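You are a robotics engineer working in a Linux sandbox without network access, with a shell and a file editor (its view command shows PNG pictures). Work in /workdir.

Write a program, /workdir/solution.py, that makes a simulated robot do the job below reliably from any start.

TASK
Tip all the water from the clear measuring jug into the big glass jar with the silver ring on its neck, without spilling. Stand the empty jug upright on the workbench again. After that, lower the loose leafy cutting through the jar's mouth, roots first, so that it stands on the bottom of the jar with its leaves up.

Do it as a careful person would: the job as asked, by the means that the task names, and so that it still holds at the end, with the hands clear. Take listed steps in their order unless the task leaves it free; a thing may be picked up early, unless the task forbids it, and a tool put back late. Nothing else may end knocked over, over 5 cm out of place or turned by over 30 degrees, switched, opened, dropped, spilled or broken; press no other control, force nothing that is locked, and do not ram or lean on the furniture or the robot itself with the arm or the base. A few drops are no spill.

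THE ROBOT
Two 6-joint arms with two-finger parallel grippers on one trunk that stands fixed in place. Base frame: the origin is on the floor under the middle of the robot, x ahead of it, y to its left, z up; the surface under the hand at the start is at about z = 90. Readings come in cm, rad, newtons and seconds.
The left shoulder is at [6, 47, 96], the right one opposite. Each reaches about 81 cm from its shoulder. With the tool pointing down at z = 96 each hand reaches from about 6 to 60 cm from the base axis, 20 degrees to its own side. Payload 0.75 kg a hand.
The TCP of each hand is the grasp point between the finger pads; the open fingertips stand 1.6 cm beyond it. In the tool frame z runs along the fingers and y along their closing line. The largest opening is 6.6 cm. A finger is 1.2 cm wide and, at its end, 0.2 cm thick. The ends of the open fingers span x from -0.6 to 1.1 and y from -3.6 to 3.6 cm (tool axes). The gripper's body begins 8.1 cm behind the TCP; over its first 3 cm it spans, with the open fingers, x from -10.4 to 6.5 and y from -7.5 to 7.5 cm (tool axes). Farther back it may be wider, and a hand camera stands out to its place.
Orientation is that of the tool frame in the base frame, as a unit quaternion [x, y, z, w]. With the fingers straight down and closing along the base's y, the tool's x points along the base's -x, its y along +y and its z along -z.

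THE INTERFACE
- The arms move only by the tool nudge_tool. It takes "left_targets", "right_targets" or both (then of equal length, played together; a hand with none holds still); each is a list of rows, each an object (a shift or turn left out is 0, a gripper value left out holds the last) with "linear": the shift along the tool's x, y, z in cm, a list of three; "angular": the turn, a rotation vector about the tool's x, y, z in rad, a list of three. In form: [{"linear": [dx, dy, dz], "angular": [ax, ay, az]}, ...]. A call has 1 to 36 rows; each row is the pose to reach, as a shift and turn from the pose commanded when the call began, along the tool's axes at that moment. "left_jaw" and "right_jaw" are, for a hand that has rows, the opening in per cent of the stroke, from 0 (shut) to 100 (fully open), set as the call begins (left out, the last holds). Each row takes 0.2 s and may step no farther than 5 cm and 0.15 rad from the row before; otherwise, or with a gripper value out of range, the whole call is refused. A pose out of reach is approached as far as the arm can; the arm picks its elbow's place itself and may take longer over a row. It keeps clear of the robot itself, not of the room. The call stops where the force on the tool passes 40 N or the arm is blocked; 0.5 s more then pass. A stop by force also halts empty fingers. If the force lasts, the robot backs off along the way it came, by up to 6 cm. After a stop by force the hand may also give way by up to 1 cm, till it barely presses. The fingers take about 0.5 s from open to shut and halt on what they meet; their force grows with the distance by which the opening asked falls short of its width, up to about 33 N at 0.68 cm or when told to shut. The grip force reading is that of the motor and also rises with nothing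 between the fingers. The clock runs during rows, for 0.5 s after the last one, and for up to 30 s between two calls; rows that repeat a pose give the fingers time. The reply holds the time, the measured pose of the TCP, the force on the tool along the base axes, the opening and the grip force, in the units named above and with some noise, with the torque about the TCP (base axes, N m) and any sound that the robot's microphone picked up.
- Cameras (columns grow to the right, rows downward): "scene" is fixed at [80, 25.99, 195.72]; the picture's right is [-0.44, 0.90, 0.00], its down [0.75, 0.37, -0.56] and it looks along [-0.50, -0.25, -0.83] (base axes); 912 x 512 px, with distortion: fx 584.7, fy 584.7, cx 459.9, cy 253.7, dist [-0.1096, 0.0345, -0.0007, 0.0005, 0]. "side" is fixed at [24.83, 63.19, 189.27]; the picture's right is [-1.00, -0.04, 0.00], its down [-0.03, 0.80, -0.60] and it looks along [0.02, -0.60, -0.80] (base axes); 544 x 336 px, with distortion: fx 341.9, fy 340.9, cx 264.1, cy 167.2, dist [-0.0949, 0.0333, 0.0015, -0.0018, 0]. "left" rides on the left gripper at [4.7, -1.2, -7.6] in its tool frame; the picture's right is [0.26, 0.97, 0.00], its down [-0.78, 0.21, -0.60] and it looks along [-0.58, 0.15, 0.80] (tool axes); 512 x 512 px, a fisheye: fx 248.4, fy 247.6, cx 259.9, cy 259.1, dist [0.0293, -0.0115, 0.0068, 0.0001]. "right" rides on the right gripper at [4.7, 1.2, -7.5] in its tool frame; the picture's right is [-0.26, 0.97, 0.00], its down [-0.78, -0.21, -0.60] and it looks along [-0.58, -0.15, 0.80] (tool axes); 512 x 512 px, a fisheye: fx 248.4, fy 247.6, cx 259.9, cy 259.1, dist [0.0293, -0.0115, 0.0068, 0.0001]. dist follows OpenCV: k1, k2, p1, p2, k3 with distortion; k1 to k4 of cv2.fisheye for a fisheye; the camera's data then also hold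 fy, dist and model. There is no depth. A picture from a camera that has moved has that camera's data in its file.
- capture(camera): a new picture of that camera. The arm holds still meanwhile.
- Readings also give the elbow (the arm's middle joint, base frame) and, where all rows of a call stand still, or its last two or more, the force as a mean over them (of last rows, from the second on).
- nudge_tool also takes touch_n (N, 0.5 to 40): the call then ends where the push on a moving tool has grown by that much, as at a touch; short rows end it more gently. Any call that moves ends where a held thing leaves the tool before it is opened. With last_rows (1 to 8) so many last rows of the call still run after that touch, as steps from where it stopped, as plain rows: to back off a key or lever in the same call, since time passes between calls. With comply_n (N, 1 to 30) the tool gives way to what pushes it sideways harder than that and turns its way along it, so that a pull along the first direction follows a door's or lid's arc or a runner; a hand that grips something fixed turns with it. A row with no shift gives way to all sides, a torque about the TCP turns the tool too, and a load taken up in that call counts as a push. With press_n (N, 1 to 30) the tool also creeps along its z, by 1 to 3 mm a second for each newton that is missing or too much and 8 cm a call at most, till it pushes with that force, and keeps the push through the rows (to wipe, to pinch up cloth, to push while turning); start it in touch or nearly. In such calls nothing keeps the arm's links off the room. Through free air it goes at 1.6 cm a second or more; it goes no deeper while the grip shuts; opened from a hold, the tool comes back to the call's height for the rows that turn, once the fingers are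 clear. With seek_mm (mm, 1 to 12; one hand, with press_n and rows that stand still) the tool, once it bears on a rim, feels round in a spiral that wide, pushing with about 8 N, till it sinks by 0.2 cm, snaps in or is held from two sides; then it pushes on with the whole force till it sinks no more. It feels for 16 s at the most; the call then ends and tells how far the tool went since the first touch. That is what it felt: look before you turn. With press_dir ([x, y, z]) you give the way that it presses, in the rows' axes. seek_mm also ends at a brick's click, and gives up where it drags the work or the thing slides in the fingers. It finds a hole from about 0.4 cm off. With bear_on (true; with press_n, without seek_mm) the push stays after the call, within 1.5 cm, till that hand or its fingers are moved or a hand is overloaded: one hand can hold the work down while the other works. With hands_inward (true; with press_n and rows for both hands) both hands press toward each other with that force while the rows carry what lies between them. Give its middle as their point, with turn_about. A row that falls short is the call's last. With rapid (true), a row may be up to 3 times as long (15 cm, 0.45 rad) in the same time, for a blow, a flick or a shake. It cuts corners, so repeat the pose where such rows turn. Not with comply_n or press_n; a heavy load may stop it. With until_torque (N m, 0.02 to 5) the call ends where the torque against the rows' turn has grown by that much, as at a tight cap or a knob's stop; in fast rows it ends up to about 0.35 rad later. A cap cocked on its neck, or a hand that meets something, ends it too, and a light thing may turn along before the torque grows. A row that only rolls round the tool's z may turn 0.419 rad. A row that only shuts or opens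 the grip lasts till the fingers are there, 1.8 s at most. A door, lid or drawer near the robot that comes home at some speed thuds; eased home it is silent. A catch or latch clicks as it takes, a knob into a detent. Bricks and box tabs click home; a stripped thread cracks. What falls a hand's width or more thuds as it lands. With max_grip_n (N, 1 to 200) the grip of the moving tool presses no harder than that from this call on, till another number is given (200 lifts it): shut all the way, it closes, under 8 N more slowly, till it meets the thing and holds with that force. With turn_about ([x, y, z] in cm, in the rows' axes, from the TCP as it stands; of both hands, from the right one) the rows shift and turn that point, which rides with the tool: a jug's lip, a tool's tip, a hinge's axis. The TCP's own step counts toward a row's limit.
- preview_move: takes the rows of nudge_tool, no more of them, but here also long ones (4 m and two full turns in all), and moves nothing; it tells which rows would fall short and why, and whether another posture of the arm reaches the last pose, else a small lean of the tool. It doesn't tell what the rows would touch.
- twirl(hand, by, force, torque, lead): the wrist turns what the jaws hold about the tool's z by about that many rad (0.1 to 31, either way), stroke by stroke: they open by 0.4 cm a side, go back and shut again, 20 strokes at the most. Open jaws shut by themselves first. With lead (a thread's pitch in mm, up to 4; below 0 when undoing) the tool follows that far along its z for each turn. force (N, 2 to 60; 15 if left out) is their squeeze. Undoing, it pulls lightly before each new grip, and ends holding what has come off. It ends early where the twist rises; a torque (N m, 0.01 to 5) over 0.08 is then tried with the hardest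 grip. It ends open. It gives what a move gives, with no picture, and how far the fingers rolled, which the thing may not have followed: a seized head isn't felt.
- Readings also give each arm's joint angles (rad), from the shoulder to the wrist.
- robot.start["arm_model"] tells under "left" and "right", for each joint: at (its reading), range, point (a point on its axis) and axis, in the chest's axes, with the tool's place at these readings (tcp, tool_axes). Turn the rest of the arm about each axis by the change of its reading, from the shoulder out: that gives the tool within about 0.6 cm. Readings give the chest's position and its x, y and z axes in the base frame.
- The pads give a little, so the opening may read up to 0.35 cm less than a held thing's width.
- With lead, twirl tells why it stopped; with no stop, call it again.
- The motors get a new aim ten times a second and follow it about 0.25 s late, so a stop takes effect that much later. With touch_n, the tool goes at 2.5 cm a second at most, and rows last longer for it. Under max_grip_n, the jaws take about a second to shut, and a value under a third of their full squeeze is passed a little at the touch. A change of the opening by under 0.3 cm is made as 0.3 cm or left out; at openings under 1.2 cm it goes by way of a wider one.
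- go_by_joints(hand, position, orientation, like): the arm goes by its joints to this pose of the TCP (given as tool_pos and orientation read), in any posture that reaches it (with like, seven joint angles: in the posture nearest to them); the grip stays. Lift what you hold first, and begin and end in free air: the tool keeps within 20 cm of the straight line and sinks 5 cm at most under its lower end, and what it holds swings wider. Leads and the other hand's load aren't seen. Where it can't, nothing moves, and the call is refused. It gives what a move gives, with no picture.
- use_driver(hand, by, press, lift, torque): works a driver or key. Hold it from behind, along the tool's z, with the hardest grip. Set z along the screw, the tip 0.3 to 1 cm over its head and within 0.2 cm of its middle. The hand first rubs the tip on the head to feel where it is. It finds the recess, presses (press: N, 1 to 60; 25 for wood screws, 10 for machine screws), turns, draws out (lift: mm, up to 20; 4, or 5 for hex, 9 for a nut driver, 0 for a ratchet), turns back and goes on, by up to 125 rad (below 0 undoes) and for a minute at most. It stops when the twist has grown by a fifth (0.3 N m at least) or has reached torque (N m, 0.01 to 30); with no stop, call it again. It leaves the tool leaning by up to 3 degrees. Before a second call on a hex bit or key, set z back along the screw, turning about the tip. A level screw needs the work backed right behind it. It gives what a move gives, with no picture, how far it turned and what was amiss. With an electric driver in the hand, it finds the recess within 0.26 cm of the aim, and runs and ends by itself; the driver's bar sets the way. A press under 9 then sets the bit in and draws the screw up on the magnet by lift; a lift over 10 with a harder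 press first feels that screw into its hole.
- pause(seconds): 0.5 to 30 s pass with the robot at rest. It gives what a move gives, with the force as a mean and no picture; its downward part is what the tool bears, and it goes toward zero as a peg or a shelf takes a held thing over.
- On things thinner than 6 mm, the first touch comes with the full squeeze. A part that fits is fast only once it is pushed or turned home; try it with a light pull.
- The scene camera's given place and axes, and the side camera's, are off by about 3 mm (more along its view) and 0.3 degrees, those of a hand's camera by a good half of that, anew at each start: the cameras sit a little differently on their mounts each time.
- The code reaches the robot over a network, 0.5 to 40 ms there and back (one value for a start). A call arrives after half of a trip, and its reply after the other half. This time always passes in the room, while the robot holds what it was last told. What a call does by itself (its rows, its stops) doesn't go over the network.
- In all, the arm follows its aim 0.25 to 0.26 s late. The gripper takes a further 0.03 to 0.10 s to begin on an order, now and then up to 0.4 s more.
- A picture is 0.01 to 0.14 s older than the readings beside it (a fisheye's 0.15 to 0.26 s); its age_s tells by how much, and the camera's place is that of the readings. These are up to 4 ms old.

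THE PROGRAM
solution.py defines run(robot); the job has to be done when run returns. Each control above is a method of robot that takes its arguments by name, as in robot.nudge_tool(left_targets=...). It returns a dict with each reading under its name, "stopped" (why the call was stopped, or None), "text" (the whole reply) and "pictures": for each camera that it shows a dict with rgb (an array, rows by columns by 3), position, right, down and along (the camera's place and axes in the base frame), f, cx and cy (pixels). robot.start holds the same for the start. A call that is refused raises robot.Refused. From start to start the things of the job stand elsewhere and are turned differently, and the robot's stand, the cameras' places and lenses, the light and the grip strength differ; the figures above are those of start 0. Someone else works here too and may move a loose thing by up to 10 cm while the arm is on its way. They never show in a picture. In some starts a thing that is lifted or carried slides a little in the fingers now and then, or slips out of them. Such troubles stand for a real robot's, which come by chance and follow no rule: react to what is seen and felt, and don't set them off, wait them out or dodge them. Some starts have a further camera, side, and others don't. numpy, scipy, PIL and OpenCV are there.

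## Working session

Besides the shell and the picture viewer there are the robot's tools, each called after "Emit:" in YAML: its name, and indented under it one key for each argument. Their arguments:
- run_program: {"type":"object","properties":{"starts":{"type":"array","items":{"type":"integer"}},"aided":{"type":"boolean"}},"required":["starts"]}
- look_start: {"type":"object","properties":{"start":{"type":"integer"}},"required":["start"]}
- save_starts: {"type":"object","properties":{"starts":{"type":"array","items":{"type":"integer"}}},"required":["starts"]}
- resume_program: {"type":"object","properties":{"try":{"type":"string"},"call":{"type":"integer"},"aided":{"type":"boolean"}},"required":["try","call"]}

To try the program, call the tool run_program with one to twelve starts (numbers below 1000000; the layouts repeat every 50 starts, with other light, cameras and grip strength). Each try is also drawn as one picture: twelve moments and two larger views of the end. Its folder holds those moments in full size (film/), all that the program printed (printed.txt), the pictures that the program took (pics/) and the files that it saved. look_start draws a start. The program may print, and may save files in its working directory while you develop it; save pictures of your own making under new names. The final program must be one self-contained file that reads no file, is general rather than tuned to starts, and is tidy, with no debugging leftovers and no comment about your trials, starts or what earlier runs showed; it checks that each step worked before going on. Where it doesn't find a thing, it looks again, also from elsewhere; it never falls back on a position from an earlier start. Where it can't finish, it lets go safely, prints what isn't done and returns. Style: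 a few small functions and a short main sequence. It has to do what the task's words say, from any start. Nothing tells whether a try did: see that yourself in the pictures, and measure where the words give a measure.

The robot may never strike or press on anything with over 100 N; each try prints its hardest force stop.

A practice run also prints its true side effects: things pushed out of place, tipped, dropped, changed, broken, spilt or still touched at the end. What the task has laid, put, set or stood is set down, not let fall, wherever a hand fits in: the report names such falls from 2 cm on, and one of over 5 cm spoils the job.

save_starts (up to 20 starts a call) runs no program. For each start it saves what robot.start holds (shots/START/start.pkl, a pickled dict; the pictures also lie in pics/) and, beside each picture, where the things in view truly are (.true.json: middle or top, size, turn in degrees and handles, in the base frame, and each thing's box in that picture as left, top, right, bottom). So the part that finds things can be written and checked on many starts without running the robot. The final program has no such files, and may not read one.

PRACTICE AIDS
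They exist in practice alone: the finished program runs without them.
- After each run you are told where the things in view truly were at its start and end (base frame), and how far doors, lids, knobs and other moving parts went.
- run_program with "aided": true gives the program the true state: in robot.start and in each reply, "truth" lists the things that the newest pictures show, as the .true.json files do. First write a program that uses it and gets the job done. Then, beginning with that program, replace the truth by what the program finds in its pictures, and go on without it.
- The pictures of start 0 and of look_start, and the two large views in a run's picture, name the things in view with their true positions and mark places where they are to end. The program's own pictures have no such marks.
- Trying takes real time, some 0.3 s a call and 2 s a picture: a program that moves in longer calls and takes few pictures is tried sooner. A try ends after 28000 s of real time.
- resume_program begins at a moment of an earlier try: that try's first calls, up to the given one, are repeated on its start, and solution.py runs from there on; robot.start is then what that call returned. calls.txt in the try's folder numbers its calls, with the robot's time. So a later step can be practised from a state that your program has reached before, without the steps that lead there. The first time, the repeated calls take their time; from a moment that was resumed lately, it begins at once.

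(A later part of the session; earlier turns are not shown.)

```bash
cd /workdir && ls && ls runs | tail -20 && cat runs/040_start129/log.txt | head -150
```

```text
__pycache__
crop.py
dev
final_v1.py
mk.sh
pics
runs
shots
solution.py
src
src_v1
src_v2
src_v3
src_v4
src_v5
src_v6
src_v7
src_v8
src_v9
start0
tab.py
038_start36
039_start112
039_start113
039_start114
039_start115
039_start116
039_start117
039_start118
039_start119
039_start120
039_start121
040_start116
040_start122
040_start123
040_start124
040_start125
040_start126
040_start127
040_start128
040_start129
0 n8 t12 pour>survey jar/s:1.00*1.0 jar/l:0.92*1.0 jar/r:0.73*1.0 ev 5.0 | err [-0.54  0.13  0.02 -1.08] jar [-0.54  0.13] b [ 0.1 -0.   0.   0.7  1.3 -3. ] [-0.1 -0.6  0.   4.  -2.3  3.4]
0 n8 t12 pour>survey jar/s:1.00*1.0 jar/l:0.93*1.0 jar/r:0.69*1.0 jug/s:0.92*1.0 jug/l:0.74*1.0 jug/r:0.14*1.0 ev 2.8 | err [-0.27 -0.08  0.01  0.34] jar [-0.09  0.26] b [ 0.2  0.   0.   0.6  1.4 -3.5] [ 0.1 -0.5  0.1  3.9 -2.5  4.4]
0 n8 t12 pour>survey jar/s:1.00*1.0 jar/l:0.93*1.0 jar/r:0.63*1.0 cut/s:0.98*1.0 cut/l:0.70*1.0 cut/r:1.00*1.0 ev 4.2 | err [ 0.02  0.35 -0.06  0.13] jar [-0.18 -0.37] b [ 0.   0.1 -0.   0.5  1.1 -3.1] [-0.  -0.4  0.2  3.7 -0.   3.6]
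  plan jug 0.0 0
  plan jug 0.47 ('left', array([ 9.1,  0. , 12.4]), 60, -94)
1 n14 t48 pour>fetch>turn_round>grip jar/s:1.00*1.0 jar/r:0.71*1.0 jug/s:0.91*0.9 jug/l:0.54*0.5 jug/r:0.09*1.0 ev 1.7 | err [ 0.04 -0.03  0.01 -0.62] jar [0.06 0.04] b [ 0.3  0.1  0.  -0.1  1.2 -3.4] [-0.1 -0.5  0.1  4.4 -2.1  4.3]
2 n20 t53 pour>fetch>turn_round>grip jar/s:1.00*1.0 jar/l:0.00*0.1 jar/r:0.68*1.0 jug/s:0.93*0.8 jug/l:0.47*0.4 jug/r:0.15*0.9 ev 1.4 | err [ 0.05 -0.02 -0.02  0.08] jar [0.05 0.05] b [ 0.4  0.1 -0.1 -0.1  1.3 -2.7] [-0.1 -0.5  0.1  4.4 -2.1  4.4]
3 n25 t56 pour>fetch>turn_round>grip jar/s:1.00*1.0 jar/r:0.71*1.0 jug/s:0.91*0.8 jug/l:0.42*0.4 jug/r:0.08*0.8 ev 1.1 | err [-0.1   0.07  0.    0.05] jar [0.09 0.22] b [-0.1 -0.5  0.1  4.4 -2.3  4.4]
  !! moved 26 measuring jug [38.4, 14.1, 97.2] -59.0 -> [38.4, 14.4, 97.3] -57.0 tilt 0
4 n30 t70 let_go jar/s:1.00*1.0 jar/r:0.68*1.0 ev 3.2 | err [ 0.11  0.29  0.01 -2.73] jar [0.11 0.29] b [-0.1 -0.4  0.1  4.2 -2.4  4.5]
4 n30 t70 let_go jar/s:1.00*1.0 jar/r:0.68*1.0 jug/s:0.88*0.8 jug/l:0.47*0.5 jug/r:0.14*0.9 ev 1.4 | err [ 0.06  0.02 -0.02 -0.12] jar [0.09 0.07] b [ 0.4  0.1 -0.1 -0.2  1.4 -2.4] [-0.  -0.4  0.1  4.  -2.4  4.8]
4 n30 t70 let_go jar/s:1.00*1.0 jar/r:0.53*1.0 cut/s:0.97*1.0 cut/r:1.00*1.0 ev 2.9 | err [-0.19  0.26 -0.05 -0.17] jar [-0.  -0.3] b [ 0.2 -0.4  0.2  3.9 -0.4  3.6]
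5 n35 t98 pour>survey jar/s:1.00*1.0 jar/l:0.93*1.0 jar/r:0.65*1.0 ev 4.8 | err [-0.07  0.07 -0.01  0.68] jar [-0.07  0.07] b [ 0.2 -0.  -0.1  0.8  1.4 -3.6] [-0.1 -0.5  0.1  4.4 -2.2  4.1]
5 n35 t98 pour>survey jar/s:1.00*1.0 jar/l:0.93*1.0 jar/r:0.62*1.0 jug/s:0.95*1.0 jug/l:0.79*1.0 jug/r:0.58*1.0 ev 3.5 | err [-0.15 -0.29  0.03  0.33] jar [-0.21  0.11] b [ 0.2 -0.   0.1  0.8  1.3 -3.4] [ 0.2 -0.5  0.2  4.3 -0.4  2.6]
5 n35 t98 pour>survey jar/s:1.00*1.0 jar/l:0.93*1.0 jar/r:0.63*1.0 cut/s:0.98*1.0 cut/l:0.71*1.0 cut/r:1.00*1.0 ev 4.2 | err [-0.05  0.41 -0.06  0.09] jar [-0.13 -0.4 ] b [ 0.   0.   0.1  0.5  1.  -3.2] [ 0.2 -0.4  0.2  3.9 -0.2  3.4]
  plan jug 0.0 0
  plan jug 0.24 ('left', array([ 9.1,  0. , 12.4]), 60, -92)
6 n41 t133 pour>fetch>turn_round>grip jar/s:1.00*1.0 jar/r:0.56*1.0 jug/s:0.88*0.9 jug/l:0.45*0.5 jug/r:0.19*1.0 ev 1.7 | err [ 0.35 -0.06 -0.03 -0.61] jar [ 0.15 -0.2 ] b [ 0.2  0.  -0.   0.2  1.5 -3.1] [-0.1 -0.5  0.1  4.5 -1.9  4.3]
7 n48 t139 pour>fetch>turn_round>grip jar/s:1.00*1.0 jar/r:0.60*1.0 jug/s:0.91*0.8 jug/l:0.48*0.4 jug/r:0.22*0.9 ev 1.3 | err [ 0.23 -0.05  0.01 -0.01] jar [ 0.15 -0.08] b [ 0.2  0.1 -0.   0.   1.6 -2.6] [-0.1 -0.5  0.1  4.5 -2.1  4.4]
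8 n53 t142 pour>fetch>turn_round>grip jar/s:1.00*1.0 jar/r:0.58*1.0 jug/s:0.92*0.8 jug/l:0.50*0.4 jug/r:0.23*0.8 ev 1.3 | err [ 0.19 -0.   -0.    0.14] jar [ 0.15 -0.03] b [ 0.3  0.1 -0.1 -0.1  1.9 -2.2] [-0.1 -0.5  0.1  4.5 -2.2  4.5]
9 n59 t147 pour>fetch>turn_round>grip jar/s:1.00*1.0 jar/r:0.59*1.0 jug/s:0.96*0.7 jug/l:0.35*0.4 jug/r:0.19*0.7 ev 1.0 | err [0.01 0.07 0.   1.05] jar [0.12 0.13] b [-0.1 -0.5  0.1  4.4 -2.4  4.4]
  !! moved 60 measuring jug [38.4, 14.4, 97.2] -57.0 -> [38.1, 14.8, 97.2] -56.0 tilt 0
10 n64 t159 let_go jar/s:1.00*1.0 jar/r:0.61*1.0 ev 3.1 | err [ 0.17  0.43  0.   -0.06] jar [0.17 0.43] b [-0.1 -0.5  0.1  4.4 -2.5  4.4]
10 n64 t159 let_go jar/s:1.00*1.0 jar/r:0.56*1.0 jug/s:0.92*0.8 jug/l:0.44*0.5 jug/r:0.58*0.8 ev 2.0 | err [ 0.02 -0.08  0.03 -0.49] jar [0.01 0.09] b [ 0.3  0.  -0.1  0.1  1.7 -2.1] [ 0.2 -0.5  0.2  4.2 -0.5  3.1]
10 n64 t159 let_go jar/s:1.00*1.0 jar/r:0.57*1.0 cut/s:0.98*1.0 cut/r:1.00*1.0 ev 2.9 | err [-0.14  0.49 -0.03  0.05] jar [-0.04 -0.51] b [ 0.2 -0.4  0.2  3.9 -0.2  3.7]
11 n69 t179 pour>survey jar/s:1.00*1.0 jar/l:0.94*1.0 jar/r:0.66*1.0 ev 4.8 | err [-0.02  0.04 -0.02  0.  ] jar [-0.02  0.04] b [ 0.2 -0.1 -0.   0.9  1.4 -3.8] [-0.1 -0.5  0.1  4.6 -2.1  4. ]
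11 n69 t179 pour>survey jar/s:1.00*1.0 jar/l:0.94*1.0 jar/r:0.60*1.0 jug/s:0.93*1.0 jug/l:0.75*0.9 jug/r:0.59*1.0 ev 3.4 | err [-0.13 -0.31  0.02  0.  ] jar [-0.21  0.07] b [ 0.2 -0.1  0.1  1.   1.2 -3.8] [ 0.1 -0.5  0.2  4.3 -0.5  2.7]
11 n69 t179 pour>survey jar/s:1.00*1.0 jar/l:0.94*1.0 jar/r:0.61*1.0 cut/s:0.98*1.0 cut/l:0.69*1.0 cut/r:1.00*1.0 ev 4.1 | err [-0.12  0.38 -0.05  0.1 ] jar [-0.08 -0.41] b [ 0.1 -0.   0.1  0.3  1.  -3.2] [ 0.1 -0.4  0.2  3.9 -0.2  3.5]
  plan jug 0.0 0
  plan jug 0.2 ('left', array([ 9.1,  0. , 12.4]), 75, -91)
12 n75 t215 pour>fetch>turn_round>grip jar/s:1.00*1.0 jar/r:0.60*1.0 jug/s:0.88*0.9 jug/l:0.46*0.6 jug/r:0.17*1.0 ev 1.8 | err [ 0.09 -0.1  -0.01  0.04] jar [0.05 0.  ] b [ 0.2  0.   0.  -0.5  1.7 -1.6] [-0.2 -0.5  0.1  4.4 -2.1  4.2]
13 n81 t220 pour>fetch>turn_round>grip jar/s:1.00*1.0 jar/r:0.60*1.0 jug/s:0.96*0.8 jug/l:0.46*0.6 jug/r:0.18*0.8 ev 1.4 | err [ 0.18 -0.07  0.03 -0.25] jar [0.1 0. ] b [ 0.3 -0.   0.1 -0.2  1.9 -1.7] [-0.2 -0.5  0.1  4.4 -2.2  4.3]
14 n86 t223 pour>fetch>turn_round>grip jar/s:1.00*1.0 jar/r:0.59*1.0 jug/s:0.90*0.8 jug/l:0.46*0.6 jug/r:0.12*0.8 ev 1.4 | err [ 0.13 -0.09  0.02 -0.19] jar [0.08 0.02] b [ 0.4 -0.   0.1 -0.   1.9 -1.7] [-0.2 -0.5  0.1  4.4 -2.2  4.4]
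15 n92 t228 pour>fetch>turn_round>grip jar/s:1.00*1.0 jar/r:0.62*1.0 jug/s:0.88*0.7 jug/l:0.43*0.6 jug/r:0.15*0.7 ev 1.4 | err [ 0.09 -0.22 -0.03  0.56] jar [-0.07 -0.02] b [ 0.4 -0.  -0.   0.2  2.  -1.4] [-0.1 -0.5  0.1  4.3 -2.3  4.3]
  release jug est z -0.17 true -0.20000000000000284 tilt 2 Fz [6.8, 6.2, 6.9, 6.9, 0.4, 9.5, 4.6, 9.9]
16 n111 t252 pour>fetch>turn_round>survey jar/s:1.00*1.0 jar/l:0.93*1.0 jar/r:0.66*1.0 jug/s:0.84*1.0 jug/l:0.66*0.8 jug/r:0.69*1.0 ev 3.4 | err [ 0.12 -0.46  0.01  0.37] jar [-0.35  0.05] b [ 0.1 -0.1  0.1  1.   1.1 -3.5] [ 0.2 -0.4  0.1  4.1 -0.3  2.8]
  plan jug 0.72 ('left', array([ 9.5 , -0.6 ,  9.65]), 30, -148)
17 n118 t273 pour>fetch>grip jar/s:1.00*1.0 jar/r:0.67*1.0 jug/s:0.89*0.8 jug/l:0.73*0.6 jug/r:0.65*0.9 ev 2.5 | err [ 0.25 -0.2  -0.02  0.34] jar [-0.14 -0.12] b [-0.1  0.1 -0.4 -0.4  0.4 -3.4] [ 0.2 -0.5  0.1  4.2 -0.1  3. ]
18 n124 t278 pour>fetch>grip jar/s:1.00*1.0 jar/r:0.67*1.0 jug/s:0.80*0.8 jug/l:0.70*0.5 jug/r:0.65*0.9 ev 2.0 | err [ 0.22 -0.08  0.    0.33] jar [ 0.01 -0.07] b [ 0.   0.  -0.4 -0.3  0.8 -2.9] [ 0.2 -0.5  0.1  4.2 -0.1  3. ]
19 n129 t281 pour>fetch>grip jar/s:1.00*1.0 jar/r:0.67*1.0 jug/s:0.81*0.8 jug/l:0.59*0.4 jug/r:0.63*0.8 ev 1.9 | err [ 0.19 -0.34  0.01  0.54] jar [-0.19 -0.02] b [ 0.1 -0.1 -0.4 -0.1  0.9 -2.7] [ 0.1 -0.5  0.1  4.  -0.1  3. ]
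20 n135 t286 pour>fetch>grip jar/s:1.00*1.0 jar/r:0.67*1.0 jug/s:0.80*0.7 jug/l:0.68*0.4 jug/r:0.63*0.8 ev 1.8 | err [ 0.25 -0.08 -0.01  0.46] jar [-0.01 -0.15] b [ 0.1 -0.1 -0.4 -0.1  1.  -2.5] [ 0.1 -0.5  0.1  3.9 -0.   3.3]
21 n144 t295 pour>fetch jar/s:1.00*1.0 jar/l:0.12*0.5 jar/r:0.53*1.0 jug/s:0.60*0.6 jug/l:0.74*0.3 jug/r:0.37*0.7 ev 0.6 | tilt 6 true [-2.06 28.01 18.86] err [-0.56 -0.34  0.7 ] was [-0.81 -0.74  1.65] rot [2. 2. 0.] w 0.88 b [ 0.1 -0.  -0.3 -0.9  0.9 -1.1]
  plan jug 0.85 ('left', array([ 9.6 , -0.4 ,  9.34]), 32, -149)
22 n151 t306 pour>fetch jar/s:1.00*1.0 jar/l:0.12*0.5 jar/r:0.89*1.0 jug/s:0.81*0.6 jug/l:0.70*0.3 jug/r:0.70*0.6 ev 1.4 | tilt 7 true [-2.42 28.09 19.06] err [-0.09 -0.23  0.11] was [-0.05 -0.26  0.74] rot [-1.  1.  0.] w 0.88 b [ 0.2 -0.1 -0.3 -0.4  1.  -1.5]
23 n156 t312 pour>fetch jar/s:1.00*1.0 jar/r:1.00*1.0 jug/s:0.81*0.8 jug/l:0.54*0.3 jug/r:0.80*1.0 ev 2.3 | tilt 6 true [-12.59  16.41  21.56] err [-0.09 -0.21 -0.13] was [-0.34 -0.11  0.22] rot [-0. -1. -0.] w 0.88 b [ 0.1 -0.3 -0.2  0.5  0.7 -2.8]
24 n161 t317 pour>fetch jar/s:1.00*1.0 jar/l:0.00*0.2 jar/r:1.00*1.0 jug/s:0.77*0.8 jug/l:0.80*0.2 jug/r:0.82*0.6 ev 2.0 | tilt 9 true [-7.7  -4.31 20.  ] err [ 0.04 -0.25  0.03] was [-0.19 -0.26  0.32] rot [ 0. -1. -0.] w 0.88 b [ 0.2 -0.  -0.1 -0.3  1.  -2.5]
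25 n168 t324 pour jar/s:0.98*1.0 jar/l:0.00*0.2 jar/r:1.00*1.0 jug/s:0.77*0.8 jug/l:0.81*0.3 jug/r:0.65*0.7 ev 1.8 | tilt 22 true [-5.42 -3.29 21.53] err [-0.08 -0.22  0.07] was [-0.01 -0.34  0.17] rot [-0. -0. -0.] w 0.88 b [ 0.3 -0.  -0.1 -0.2  1.2 -1.3]
26 n175 t330 pour jar/s:0.98*1.0 jar/l:0.39*0.3 jar/r:0.97*1.0 jug/s:0.67*0.8 jug/l:0.83*0.3 jug/r:0.66*0.8 ev 1.3 | tilt 34 true [-3.39 -1.94 20.98] err [-0.33  0.19 -0.22] was [-0.03 -0.14  0.08] rot [-1. -1.  1.] w 0.88 b [ 0.5  0.  -0.  -0.5  1.8 -2.1]
27 n182 t336 pour jar/s:0.87*1.0 jar/l:0.54*0.4 jar/r:0.97*1.0 jug/s:0.64*0.8 jug/l:0.81*0.3 jug/r:0.59*0.8 ev 1.4 | tilt 46 true [-1.34 -1.43 21.29] err [-0.31  0.17 -0.39] was [-0.36  0.25 -0.08] rot [ 0. -1.  1.] w 0.88 b [ 0.6  0.2 -0.  -0.3  2.3 -2.8]
28 n189 t344 pour jar/s:0.80*1.0 jar/l:0.97*0.3 jar/r:0.85*1.0 jug/s:0.67*0.7 jug/l:0.63*0.3 jug/r:0.65*0.8 ev 1.4 | tilt 55 true [-0.6  -1.   21.57] err [-0.47  0.73 -0.22] was [-0.43  0.16 -0.24] rot [ 2. -1.  3.] w 0.88 b [ 0.4  0.3 -0.  -0.2  1.3 -3.4]
29 n202 t365 pour jar/s:0.86*1.0 jar/l:0.00*0.1 jar/r:0.81*1.0 jug/s:0.78*0.8 jug/l:0.61*0.2 jug/r:0.58*0.7 ev 1.1 | tilt 100 true [-0.36 -0.31 20.36] err [ 0.32 -0.04  0.13] was [-0.77 -0.23 -0.04] rot [-1.  0. -0.] w 0.78 b [ 0.5  0.3 -0.3 -0.1  1.6 -2.8]
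30 n214 t390 stand_jug>put_back jar/s:1.00*1.0 jar/r:0.99*1.0 jug/s:0.85*0.6 jug/l:0.88*0.2 jug/r:0.48*0.8 ev 1.3 | tilt 4 true [-3.55 27.01 17.07] err [ 1.24 -0.22 -0.15] was [ 1.5   0.3  -0.15] rot [-8. -0. -1.] w 0.6 b [ 0.4 -0.3 -0.3  1.6  1.7 -2.1]
  release jug est z -0.30 true -0.20000000000000284 tilt 2 Fz [-3.3, -4.2, -7.6, -4.0, -1.5, 0.9, 0.7, 2.0, 4.9, 5.7, 6.3, 6.7, 9.3, 8.5]
  !! moved 231 measuring jug [37.1, 15.2, 97.4] -94.0 -> [37.1, 15.5, 97.2] -94.0 tilt 0
31 n246 t434 stand_jug jar/s:1.00*1.0 jar/l:0.86*0.7 jar/r:0.69*1.0 jug/s:0.85*1.0 jug/l:0.84*0.4 jug/r:0.72*1.0 ev 2.9 | err [ 0.48 -0.29  0.03 -0.65] jar [-0.31 -0.22] b [ 0.3  0.  -0.2  0.2  1.3 -2.4] [-0.1 -0.8  0.3  3.  -0.1  3. ]
32 n250 t436 plant>survey jar/s:1.00*1.0 jar/l:0.88*0.7 jar/r:0.68*1.0 ev 4.1 | err [-0.16  0.1  -0.02 -0.31] jar [-0.16  0.1 ] b [ 0.3  0.  -0.2  0.1  1.5 -2.8] [-0.4 -1.   0.3  3.7 -1.8  3.8]
32 n250 t436 plant>survey jar/s:1.00*1.0 jar/l:0.87*0.7 jar/r:0.66*1.0 cut/s:0.98*1.0 cut/l:0.69*0.4 cut/r:1.00*1.0 ev 3.4 | err [-0.3   0.11 -0.06  0.01] jar [ 0.12 -0.16] b [ 0.3  0.  -0.2  0.1  1.3 -3.1] [-0.2 -0.9  0.3  3.5 -0.1  3.3]
  plan cutting 0.78 ('right', array([ 0.83, -0.27, 21.21]), 12, -129)
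33 n256 t454 plant>fetch>grip jar/s:1.00*1.0 jar/l:0.94*0.7 jar/r:0.27*0.8 cut/s:0.92*0.8 cut/l:0.63*0.5 cut/r:1.00*0.6 ev 2.5 | err [-0.3   0.3  -0.06 -0.32] jar [ 0.17 -0.37] b [ 0.2  0.  -0.2  0.1  1.2 -3. ] [-0.6  1.3 -0.  -5.2 -1.6  1.9]
34 n262 t458 plant>fetch>grip jar/s:1.00*1.0 jar/l:0.93*0.7 jar/r:0.15*0.5 cut/s:0.96*0.7 cut/l:0.66*0.5 cut/r:0.99*0.5 ev 2.1 | err [-0.34  0.32 -0.07 -0.29] jar [ 0.19 -0.45] b [ 0.2  0.  -0.2  0.   1.2 -3.1] [-0.7  1.3 -0.1 -5.2 -1.8  1.9]
35 n267 t461 plant>fetch>grip jar/s:1.00*1.0 jar/l:0.93*0.7 jar/r:0.29*0.5 cut/s:0.96*0.6 cut/l:0.61*0.5 cut/r:1.00*0.5 ev 2.0 | err [-0.31  0.31 -0.06 -0.27] jar [ 0.23 -0.42] b [ 0.2  0.  -0.2  0.   1.2 -3. ] [-0.7  1.4 -0.1 -5.3 -1.8  1.8]
36 n273 t466 plant>fetch>grip jar/s:1.00*1.0 jar/l:0.94*0.7 jar/r:0.17*0.4 cut/s:0.95*0.5 cut/l:0.64*0.5 cut/r:1.00*0.5 ev 1.7 | err [-0.28  0.3  -0.06 -0.45] jar [ 0.21 -0.44] b [ 0.2  0.1 -0.2 -0.   1.2 -3. ] [-0.7  1.4 -0.2 -5.4 -1.7  1.8]
37 n280 t472 plant>fetch jar/s:1.00*1.0 jar/l:0.90*0.7 cut/s:0.86*0.3 cut/l:0.45*0.6 cut/r:0.99*0.4 ev 1.3 | tilt 0 true [ -0.22 -15.15   5.3 ] err [ 0.03  0.4  -0.3 ] was [-0.21 -0.47 -0.33] rot [-0.  0. -1.] w 0.12 b [-0.8  1.6 -0.3 -5.2 -1.8  2.9]
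  plan cutting 0.98 ('right', array([ 0.55, -0.16, 21.15]), 14, -171)
38 n287 t483 plant>fetch jar/s:1.00*1.0 jar/l:1.00*1.0 cut/s:0.86*0.3 cut/l:0.96*1.0 cut/r:0.95*0.4 ev 2.4 | tilt 0 true [ -0.22 -15.05   5.7 ] err [ 0.1   0.37 -0.3 ] was [ 0.05  0.24 -0.33] rot [-1.  1. -1.] w 0.12 b [-0.8  1.7 -0.4 -5.5 -1.8  2.7]
  !! call 288 nudge_tool plant>fetch ['heard: thud', 'stopped in row 13 (right hand): the held thing left the tool; the commanded pose is now the measured one']
39 n292 t488 let_go jar/s:0.44*0.3 jar/l:1.00*1.0 cut/s:0.35*0.2 cut/l:0.01*0.6 cut/r:0.13*0.4 ev 0.0 | tilt 77 true [28.69 -2.93  0.91] err [-28.61  -6.26  19.51] was [-28.69  -5.65  19.64] rot [ -4. -77.  -0.] w 0.0 b 
  release cutting est z 20.55 true -3.799999999999997 tilt 78 Fz [-6.4, -5.2, -3.5, -1.5]
40 n304 t501 let_go jar/l:1.00*1.0 jug/s:0.87*0.9 jug/l:0.80*0.6 ev 2.1 | err [ 0.02  0.17 -0.01 -0.26] jar [-0.02  0.06] b [-0.1 -0.   0.2 -0.2 -1.3 -2. ]
41 n311 t528 plant>survey jar/s:1.00*1.0 jar/l:0.96*1.0 jar/r:0.59*0.9 ev 4.3 | err [-0.26  0.29  0.01 -1.85] jar [-0.26  0.29] b [ 0.2 -0.2  0.1  1.   1.2 -3.7] [-0.4  0.2 -0.2  1.3 -2.1  7. ]
41 n311 t528 plant>survey jar/s:1.00*1.0 jar/l:0.95*1.0 jar/r:0.65*0.6 cut/s:0.43*1.0 cut/l:0.01*1.0 cut/r:0.66*0.9 ev 1.4 | err [-0.99  5.02  3.79 80.28] jar [-0.37  0.19] b [ 0.2 -0.2  0.   1.4  1.2 -3.9] [-0.2 -1.  -0.1  6.8 -1.6 -0.2]
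  plan cutting 0.25 ('right', array([ 0.73, -0.03, 21.03]), 2, -141)
42 n317 t547 plant>fetch>grip jar/s:1.00*1.0 jar/l:0.78*1.0 jar/r:0.50*0.4 cut/s:0.66*1.0 cut/l:0.20*1.0 cut/r:0.25*0.5 ev 0.8 | err [ 0.26  4.47  3.81 82.18] jar [-0.25 -0.03] b [ 0.1 -0.2  0.   1.5  1.1 -4.1] [-0.6 -0.7 -0.1  4.8 -4.5  0.8]
43 n323 t559 plant>fetch>grip jar/s:0.73*1.0 jar/l:0.63*1.0 jar/r:0.26*0.5 cut/s:0.59*0.7 cut/l:0.05*1.0 cut/r:0.28*0.6 ev 0.4 | err [ 0.73  3.14  3.81 81.1 ] jar [-0.46 -0.05] b [ 0.1 -0.2  0.   1.5  1.1 -3.9]
  !! moved 324 big mason jar [39.7, -3.8, 98.7] 82.0 -> [40.0, -3.8, 98.7] 76.0 tilt 0
  !! moved 324 pothos cutting [56.2, -2.9, 98.3] 129.0 -> [56.8, -3.4, 97.9] 132.0 tilt 75
44 n328 t568 let_go jar/s:1.00*1.0 jar/l:0.73*1.0 jar/r:0.11*0.6 ev 3.4 | err [-0.26  0.18  0.   -0.09] jar [-0.26  0.18] b [ 0.1 -0.1  0.   1.4  1.3 -4. ]
44 n328 t568 let_go jar/s:1.00*1.0 jar/l:0.74*1.0 jar/r:0.06*0.5 jug/s:0.87*1.0 jug/l:0.69*1.0 jug/r:0.76*0.1 ev 2.8 | err [ 0.3  -0.24 -0.02 -0.2 ] jar [-0.17 -0.1 ] b [ 0.1 -0.  -0.   0.8  1.3 -3.5] [-0.9 -0.6 -0.1  4.5 -5.8  2.7]
45 n333 t593 plant>survey jar/s:1.00*1.0 jar/l:0.97*1.0 jar/r:0.59*1.0 ev 4.6 | err [-0.13  0.43  0.02 -2.83] jar [-0.13  0.43] b [ 0.1 -0.1 -0.   1.   1.5 -3.7] [ 0.  -0.6  0.1  4.5 -2.3  3.5]
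45 n333 t593 plant>survey jar/s:1.00*1.0 jar/l:0.96*1.0 jar/r:0.22*0.7 cut/s:0.57*1.0 cut/l:0.05*1.0 cut/r:0.66*0.9 ev 1.9 | err [ -0.35   0.73   4.31 -37.27] jar [-0.36 -0.24] b [ 0.1 -0.1 -0.   1.2  1.1 -3.3] [-0.3 -1.  -0.   6.  -3.3  4. ]
  plan cutting 0.09 ('left', array([ 0.85, -0.26, 21.03]), 2, 135)
46 n339 t611 plant>fetch>grip jar/s:1.00*1.0 jar/l:0.26*0.4 jar/r:0.64*0.9 ev 2.7 | err [ 0.05  0.32  0.01 -3.11] jar [0.05 0.32] b [ 0.1 -0.6  0.1  4.3 -2.2  4. ]
46 n339 t611 plant>fetch>grip jar/s:1.00*1.0 jar/l:0.22*0.4 jar/r:0.41*0.7 cut/s:0.58*1.0 cut/l:0.23*0.6 cut/r:0.67*0.9 ev 1.9 | err [ -0.47   0.37   4.3  -38.82] jar [-0.14 -0.17] b [-0.3 -1.  -0.1  5.6 -3.6  4.8]
47 n345 t618 plant>fetch>grip jar/s:1.00*1.0 jar/l:0.00*0.2 jar/r:0.49*0.8 ev 2.2 | err [ 0.23 -0.09 -0.01  0.04] jar [ 0.23 -0.09] b [-0.5 -0.8 -0.1  5.1 -4.1  3.7]
47 n345 t618 plant>fetch>grip jar/s:1.00*1.0 jar/l:0.00*0.2 jar/r:0.27*0.6 cut/s:0.59*1.0 cut/l:0.21*0.5 cut/r:0.65*0.9 ev 1.8 | err [ -0.41   0.26   4.3  -40.15] jar [-0.18 -0.15] b [-0.4 -1.  -0.1  5.7 -3.7  5. ]
48 n350 t624 let_go jar/s:1.00*1.0 jar/l:0.86*0.3 jar/r:0.59*1.0 ev 3.0 | err [ 0.12  0.3  -0.05 -0.11] jar [0.12 0.3 ] b [-1.5  0.4 -0.1 -0.9 -0.3 -2.8] [-0.1 -0.7  0.   4.5 -2.1  3.5]
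48 n350 t624 let_go jar/s:1.00*1.0 jar/l:0.71*0.4 jar/r:0.16*0.7 cut/s:0.61*1.0 cut/l:0.18*0.6 cut/r:0.64*0.9 ev 1.9 | err [ -0.59   0.27   4.29 -40.27] jar [-0.09 -0.32] b [-1.5  0.  -0.2  0.5  0.7 -3.1] [-0.3 -1.  -0.1  5.8 -3.1  4.3]
49 n355 t647 plant>survey jar/s:1.00*1.0 jar/l:0.90*1.0 jar/r:0.71*1.0 ev 4.6 | err [0.23 0.19 0.06 0.66] jar [0.23 0.19] b [-1.1 -0.  -0.1  0.5  2.5 -4.1] [ 0.  -0.8  0.   5.1 -1.8  3.5]
49 n355 t647 plant>survey jar/s:1.00*1.0 jar/l:0.91*1.0 jar/r:0.22*0.7 cut/s:0.73*0.8 cut/l:0.25*0.5 cut/r:0.71*1.0 ev 1.7 | err [  -0.15   -0.89    4.26 -109.84] jar [ 0.27 -0.09] b [-1.  -0.  -0.1  0.6  2.4 -4.1] [-0.3 -1.1 -0.1  6.3 -3.1  4.2]
  plan cutting 0.08 ('left', array([-0.18,  0.37, 21.03]), 2, 52)
50 n361 t664 plant>fetch>grip jar/s:1.00*1.0 jar/l:0.44*0.3 jar/r:0.30*0.6 cut/s:0.58*0.8 cut/l:0.10*0.7 cut/r:0.63*1.0 ev 1.4 | err [  -0.81   -0.93    4.29 -117.29] jar [-0.11  0.2 ] b [-0.6 -0.1 -0.1  0.8  1.3 -3.5] [-0.2 -1.1 -0.1  6.3 -2.9  4.8]
51 n367 t669 plant>fetch>grip jar/s:1.00*1.0 jar/l:0.00*0.2 jar/r:0.61*1.0 ev 2.7 | err [0.57 0.56 0.02 0.15] jar [0.57 0.56] b [-0.  -0.8 -0.   5.1 -2.   3.5]
51 n367 t669 plant>fetch>grip jar/s:1.00*1.0 jar/l:0.00*0.2 jar/r:0.17*0.7 cut/s:0.65*0.8 cut/l:0.11*0.6 cut/r:0.73*1.0 ev 1.7 | err [  -0.14   -0.73    4.27 -110.24] jar [ 0.24 -0.14] b [-0.2 -1.1 -0.1  6.5 -2.7  3.8]
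52 n372 t674 let_go jar/s:1.00*1.0 jar/l:0.68*0.4 jar/r:0.62*1.0 ev 2.9 | err [ 0.13  0.34 -0.11 -1.68] jar [0.13 0.34] b [-1.1 -0.  -0.1  0.5  0.2 -4.8] [ 0.  -0.8 -0.   5.5 -1.7  2.6]
52 n372 t674 let_go jar/s:1.00*1.0 jar/l:0.46*0.3 jar/r:0.47*0.7 cut/s:0.76*0.8 cut/l:0.12*0.7 cut/r:0.61*1.0 ev 1.7 | err [  -0.6    -2.18    4.23 -115.19] jar [-0.21  0.52] b [-1.2  0.1 -0.1  0.1  0.2 -5. ] [ 0.1 -1.  -0.1  6.5 -1.2  2.9]
53 n377 t698 plant>survey jar/s:1.00*1.0 jar/l:0.93*1.0 jar/r:0.69*1.0 ev 4.6 | err [ 0.2   0.15  0.01 -1.37] jar [0.2  0.15] b [-0.5 -0.1 -0.1  0.7  1.9 -4.1] [ 0.1 -0.9 -0.1  6.  -1.5  2.6]
53 n377 t698 plant>survey jar/s:1.00*1.0 jar/l:0.93*1.0 jar/r:0.04*0.6 cut/s:0.72*0.8 cut/l:0.23*0.3 cut/r:0.61*1.0 ev 1.7 | err [  -1.32   -3.57    4.28 -115.08] jar [-0.05  0.23] b [-0.3 -0.1 -0.   0.8  1.6 -3.8] [ 0.1 -1.1 -0.1  7.  -1.5  4.2]
  plan cutting 0.07 ('left', array([-0.18,  0.37, 21.03]), 2, 57)
54 n383 t716 plant>fetch>grip jar/s:1.00*1.0 jar/l:0.00*0.2 jar/r:0.64*0.4 cut/s:0.67*0.8 cut/l:0.08*0.7 cut/r:0.73*1.0 ev 1.6 | err [  -1.65   -3.98    4.33 -113.98] jar [-0.27 -0.23] b [-0.2 -1.4 -0.2  8.4 -2.9  5.1]
55 n389 t720 plant>fetch>grip jar/s:1.00*1.0 jar/r:0.57*0.5 cut/s:0.72*0.8 cut/l:0.20*0.6 cut/r:0.72*1.0 ev 1.8 | err [  -1.66   -3.63    4.34 -115.44] jar [-0.23 -0.2 ] b [-0.3 -1.2 -0.2  7.6 -3.2  6. ]
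55 n389 t720 plant>fetch>grip jar/s:1.00*1.0 jar/r:0.67*0.4 cut/s:0.71*0.8 cut/l:0.08*0.6 cut/r:0.71*1.0 ev 1.7 | err [  -1.71   -4.11    4.31 -114.98] jar [-0.23 -0.16] b [-0.3 -1.2 -0.2  7.6 -3.2  6.3]
56 n394 t730 let_go jar/s:1.00*1.0 jar/l:0.00*0.2 jar/r:0.64*0.5 ev 2.2 | err [-0.11 -0.   -0.    0.01] jar [-0.11 -0.  ] b [-0.3 -1.3 -0.2  7.6 -3.3  6.5]
56 n394 t730 let_go jar/s:1.00*1.0 jar/l:0.00*0.2 jar/r:0.28*0.6 cut/s:0.61*1.0 cut/l:0.04*0.6 cut/r:0.64*0.9 ev 1.9 | err [ -0.96  -0.35   4.3  -42.66] jar [ 0.33 -0.29] b [-0.4 -1.  -0.2  6.1 -3.7  6. ]
end 395 t 752.0 real 1246 [([37.1, 15.5, 97.2], -94.0, 0), ([40.0, -3.8, 98.7], 76.0, 0), ([56.8, -3.4, 97.9], 132.0, 75)]
```

```bash
cd /workdir && cat src/h_steps.py
```

```text
# ---------------------------------------------------------------- the steps

RAISED = np.array([0, -0.5, 1.38, 0, 1.9, 0])
SURVEYS = np.array([[0.5, -0.58, 1.47, 0, 1.88, -1.0], [0.65, -0.15, 1.1, 0.2, 1.93, -0.6],
                    [1.3, -0.2, 0.98, -0.3, 1.93, 0.6]])


def park(scene, posture=SURVEYS[0]):
    """Take both hands to a posture above the bench."""
    for arm in scene.arms.values():
        scene.travel(arm, posture * JOINT_SIGN[arm.side])


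def survey(scene, things):
    """Look over the bench, from one posture after another, till the things are found."""
    for posture in SURVEYS:
        park(scene, posture)
        pictures = scene.capture()
        things = [thing for thing in things if not scene.find(pictures, thing)]
        if not things:
            return park(scene)
    raise Trouble(f"the {things[0].name} is not to be found")


def differs(pose, other, by):
    change = to_vector(inv(pose) @ other)
    return norm(change[:3]) > by or norm(change[3:]) > 7 * by * DEG


def off_axis(scene, thing):
    return norm((scene.where(thing) - scene.places[JAR])[:2, 3])


def close_in(scene, thing, plan):
    """Bring the fingers round the thing by the hand's own camera. They narrow before their wide roots come near it."""
    arm = plan.arm
    for distance in 3.7, 2.8, 1.3, -0.3:
        if distance < 0:
            arm.jaws(arm.gape)
        cameras = scene.look(thing).cameras(thing)
        seen = arm.side in cameras or (distance > 3 and cameras)
        if not seen or differs(scene.places[thing], plan.way[0], 2.2):
            raise Trouble(f"the {thing.name} is not where it was")
        target = scene.places[thing] @ plan.grasp @ shift(z=-distance)
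        arm.follow(target)
        arm.settle(target, 0.3)


def grip(scene, thing, plan):
    """Take hold of the thing as planned."""
    arm = plan.arm
    scene.tried.append(plan.grasp)
    arm.gape = 3.3 if thing is JUG and plan.grasp[2, 3] > 11 else 2.1
    arm.jaws(arm.gape + 1)
    scene.travel(arm, plan.joints[0])
    try:
        close_in(scene, thing, plan)
    except Trouble:
        arm.swing(plan.joints[:1])
        raise
    arm.held, arm.trail, arm.spot, arm.measured = thing, [arm.pose], scene.places[thing], np.inf
    arm.hold = arm.first_hold = inv(arm.pose) @ scene.places[thing]
    arm.jaws(0)
    if arm.empty:
        raise Trouble(f"the fingers missed the {thing.name}")


def carry(arm, poses, pace=CAREFUL):
    """Take the held thing through poses, and remember the way."""
    tools = np.reshape(poses, (-1, 4, 4)) @ inv(arm.hold)
    arm.trail += list(tools)
    arm.follow(tools, pace)


def watch(scene, arm, closely=False):
    """Measure the held thing and the jar afresh; gives whether the jar stands where it stood."""
    jar, look = scene.places[JAR], scene.look(arm.held)
    if look.misses(JAR):
        raise Trouble("the jar is not where it was")
    if arm.empty or not set(look.cameras(arm.held)) - {arm.side if closely else None}:
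        raise Trouble(f"the {arm.held.name} is not seen in the fingers")
    if norm((arm.hold @ inv(arm.first_hold))[:3, 3]) > (2 if arm.held.heavy else 3.2):
        raise Trouble(f"the {arm.held.name} has slid in the fingers")
    return not differs(scene.places[JAR], jar, 2)


def watch_at_jar(scene, arm, closely):
    if not watch(scene, arm, closely):
        raise Trouble("the jar has moved")


def height_of(scene, thing):
    return scene.where(thing)[2, 3] - BENCH


def release(scene, arm):
    """Open the fingers and draw them straight back."""
    scene.places[arm.held] = upright(scene.where(arm.held))
    arm.held, arm.slipped, start = None, False, arm.pose
    arm.jaws(arm.gape)
    for distance in 0.5, 1, 1.6, 2.4, 3.5, 5, APPROACH:
        arm.follow(start @ shift(z=-distance))


def set_down(scene, arm, friction):
    """Lower the held thing till it is on its spot, or pushes on it harder than friction does; ease off and let go."""
    least, easy = np.inf, arm.command
    for _ in range(12):
        height = scene.where(arm.held)[2, 3] - arm.spot[2, 3]
        if height < least - 0.15:
            least, easy = height, arm.command
        felt = arm.upthrust > np.interp(height, [0.3, 1.5], [friction + 3, 25])
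        if felt or height < (-1 if arm.held.heavy else -0.05):
            break
        arm.follow(shift(z=height - 0.4) @ arm.spot @ inv(arm.hold), SLOW)
    arm.play([easy], SLOW)
    release(scene, arm)


def put_back(scene, arm):
    """Take the held thing back the way it came, a little higher where the arm reaches, and stand it down."""
    trail = np.array(arm.trail)
    nearest = norm(to_vector(inv(arm.pose) @ trail) * [1, 1, 1, 10, 10, 10], axis=1).argmin()
    back = max((shift(z=up) @ trail[:nearest + 1][::-1] for up in (1.5, 0)),
               key=lambda path: min(ease_of(solve(arm.side, path)).min(), 0.05))[:-1]
    for first in range(0, len(back), 6):
        arm.follow(back[first:first + 6])
    arm.spot = shift(*arm.spot[:3, 3]) @ turn("z", heading(trail[0] @ arm.hold))
    arm.follow(shift(z=2.2) @ arm.spot @ inv(arm.hold))
    friction = arm.upthrust
    scene.look(arm.held)
    arm.settle(shift(z=1.2) @ arm.spot @ inv(arm.hold), 0.3)
    set_down(scene, arm, friction)


def turn_round(scene, job, score):
    """Slide and turn the thing on the bench, if that gives its job a much better score."""
    ways = shifting_ways(scene, job, 3 * score)
    plan = best_plan(scene, job.thing, job.loose_grasps, ways, slice(0)) if ways else NO_PLAN
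    if plan.score:
        grip(scene, job.thing, plan)
        for poses in np.array_split(plan.way[1:], 3):
            carry(plan.arm, poses, (1.0, 0.06))
        release(scene, plan.arm)
        survey(scene, [job.thing])


def post_lookout(scene, job, plan):
    """Bring the free hand's camera to where it sees the work at the jar."""
    other = scene.other(plan.arm)
    points = np.vstack([place(scene.places[JAR], JAR.lines.points), place(plan.way[job.key], job.watched)])
    working = arm_balls(plan.arm.side, plan.joints[1:], gripper_balls(1))
    busy = np.concatenate([working, place_balls(plan.way, job.thing.balls)], 1)
    other.jaws(STROKE)
    scene.travel(other, lookout(scene, other, points, working[job.key], busy))


def fetch(scene, job):
    """Lift the thing and bring it to the jar; gives the arm and the heading that the thing has there."""
    plan = job_plan(scene, job)
    if plan.score < 0.06:
        turn_round(scene, job, plan.score)
        plan = job_plan(scene, job)
    if not plan.score:
        raise Trouble(f"the {job.thing.name} is out of reach")
    arm = plan.arm
    grip(scene, job.thing, plan)
    carry(arm, plan.way[1])
    arm.settle(plan.way[1] @ inv(arm.hold), 1.5)
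    watch(scene, arm)
    for _ in range(5):
        plan = job_plan(scene, job)
        if not plan.score:
            break
        post_lookout(scene, job, plan)
        for leg in np.array_split(plan.way[2:job.carry], 2):
            if not watch(scene, arm) or differs(inv(plan.grasp), arm.hold, 2):
                break
            carry(arm, leg)
        else:
            if watch(scene, arm):
                return arm, heading(plan.way[job.carry])
    raise Trouble(f"there is no way to bring the {job.thing.name} to the jar")


def tip(scene, arm, bearing, tilts):
    """Turn the jug about its lip through tilts given in degrees."""
    for tilt in tilts:
        carry(arm, pouring(scene.places[JAR], bearing, tilt * DEG), (0.5, 0.016) if tilt > 50 else (0.9, 0.04))


def aim_lip(scene, arm, bearing, tilt):
    """Hold the jug at a tilt at which nothing flows yet, till the pictures show its lip where it is expected."""
    for _ in range(3):
        tip(scene, arm, bearing, [tilt])
        expected = inv(scene.places[JAR]) @ scene.where(JUG) @ shift(*LIP)
        watch_at_jar(scene, arm, closely=tilt == 34)
        if not differs(inv(scene.places[JAR]) @ scene.where(JUG) @ shift(*LIP), expected, 0.7):
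            break


def pour(scene):
    """Aim the jug while nothing flows, then empty it without a halt, as a trickle would run down its outside."""
    survey(scene, [JAR, JUG, CUTTING])
    arm, bearing = fetch(scene, POUR)
    for tilt in 22, 34, 46, 56:
        tip(scene, arm, bearing, [tilt - 7, tilt - 3])
        aim_lip(scene, arm, bearing, tilt)
    tip(scene, arm, bearing, [58, 63, 69, 75, 81, 87, 93, 98, 102])
    watch_at_jar(scene, arm, closely=False)
    scene.robot.pause(seconds=3)
    if lean(scene.where(JUG)) < 93 * DEG:
        raise Trouble("the jug does not tip far enough")


def stand_jug(scene):
    """Stand the jug where it was taken up, and see that it stands."""
    if scene.holder(JUG):
        put_back(scene, scene.holder(JUG))
    park(scene)
    if not scene.look(JUG).cameras(JUG):
        survey(scene, [JUG])


def pass_mouth(scene, arm):
    """Lower the roots into the jar's mouth. If they catch on the ring, lift them straight up and aim a little aside."""
    for aside in np.vstack([np.zeros((2, 3)), circle(0.3, 0, 5)[[0, 2, 4, 1, 3]], circle(0.55, 0, 8)]):
        for heights in (2.3, 2.0, 1.7), (1.3, 1.0, 0.7), (0.4, -1.1):
            watch_at_jar(scene, arm, closely=True)
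            for height in heights:
                target = shift(*aside) @ over_jar(scene.places[JAR], heading(scene.where(CUTTING)), JAR_HEIGHT + height)
                arm.follow(target @ inv(arm.hold), SLOW)
        scene.look(CUTTING)
        if height_of(scene, CUTTING) < JAR_HEIGHT - 0.65:
            return
        arm.play([shift(z=3.5) @ arm.command], SLOW)
    raise Trouble("the roots do not pass the jar's mouth")


def lower_into_jar(scene, arm):
    """Go straight down from the mouth; further looks correct only the height."""
    entry = upright(scene.where(CUTTING)) @ inv(arm.hold)
    for height in 13, 6, 1.5:
        end = shift(z=BENCH + JAR_FLOOR - (entry @ arm.hold)[2, 3]) @ entry
        arm.spot, arm.trail = end @ arm.hold, [end]
        arm.follow(shift(z=height) @ end, (1.0, 0.03))
        if height > 2:
            scene.look(CUTTING)
    set_down(scene, arm, arm.upthrust)


def plant(scene):
    """Stand the cutting on the jar's floor, unless it is there already, and see that it stays."""
    survey(scene, [JAR, CUTTING])
    if off_axis(scene, CUTTING) < 3:
        return
    arm, _ = fetch(scene, PLANT)
    pass_mouth(scene, arm)
    lower_into_jar(scene, arm)
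    seen = scene.look(CUTTING).cameras(CUTTING)
    park(scene)
    if not seen or off_axis(scene, CUTTING) > 3:
        raise Trouble("the cutting is not seen standing in the jar")


def bears(scene, arm):
    """Whether the hand still bears its thing; a light one may hang on it after it has slipped."""
    if arm.held.heavy or not arm.empty:
        return not arm.empty
    return len(scene.look(arm.held).cameras(arm.held)) > 1 and height_of(scene, arm.held) > 1.5


def let_go(scene):
    """Stand down whatever is held, see where the things are now, and draw back the hands."""
    for arm in scene.arms.values():
        if arm.held:
            (put_back if bears(scene, arm) else release)(scene, arm)
    pictures = scene.capture()
    for thing in list(scene.places):
        scene.find(pictures, thing)
    park(scene)


def succeeds(step, scene):
    try:
        step(scene)
    except (Trouble, ValueError, scene.robot.Refused) as trouble:
        print(f"{step.__name__.replace('_', ' ')}: {trouble}")
        return False
    return True


def attempt(step, scene):
    """Do a step; after a trouble, let go and begin it anew."""
    for _ in range(5):
        if succeeds(step, scene):
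            return True
        if not any(succeeds(let_go, scene) for _ in range(3)):
            break
    return False


def raise_hands(scene):
    park(scene, RAISED)


def run(robot):
    scene, steps = Scene(robot), [raise_hands, pour, stand_jug, plant]
    while steps and attempt(steps[0], scene):
        steps.pop(0)
    if steps:
        print("Not done:", ", ".join(step.__name__.replace("_", " ") for step in steps))
```

```bash
cd /workdir && ls runs/040_start129 runs/040_start129/film runs/040_start129/pics | head -80; sed -n 280,296p runs/040_start129/calls.txt | cut -c1-400
```

```text
runs/040_start129:
calls.txt
film
film.png
log.pkl
log.txt
pics
printed.txt
snaps.pkl
solution.py

runs/040_start129/film:
00_0s.png
01_69s.png
02_179s.png
03_269s.png
04_317s.png
05_436s.png
06_466s.png
07_528s.png
08_593s.png
09_647s.png
10_720s.png
11_752s.png

runs/040_start129/pics:
000_left.json
000_left.png
000_right.json
000_right.png
000_scene.json
000_scene.png
000_side.json
000_side.png
007_scene.json
007_scene.png
008_left.json
008_left.png
009_right.json
009_right.png
014_scene.json
014_scene.png
015_left.json
015_left.png
016_right.json
016_right.png
021_scene.json
021_scene.png
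022_left.json
022_left.png
023_right.json
023_right.png
026_scene.json
026_scene.png
027_left.json
027_left.png
028_right.json
028_right.png
032_scene.json
032_scene.png
033_left.json
033_left.png
034_right.json
034_right.png
038_scene.json
038_scene.png
039_left.json
039_left.png
040_right.json
040_right.png
045_scene.json
045_scene.png
046_left.json
046_left.png
047_right.json
047_right.png
052_scene.json
052_scene.png
053_left.json
053_left.png
280 471.8 s capture
281 474.3 s nudge_tool
282 478.0 s nudge_tool
283 481.7 s nudge_tool
284 482.7 s pause
285 482.7 s capture
286 482.8 s capture
287 482.8 s capture
288 486.9 s nudge_tool
289 487.9 s pause
290 487.9 s capture
291 487.9 s capture
292 487.9 s capture
293 492.2 s nudge_tool
294 493.3 s nudge_tool
295 494.4 s nudge_tool
296 495.5 s nudge_tool
```

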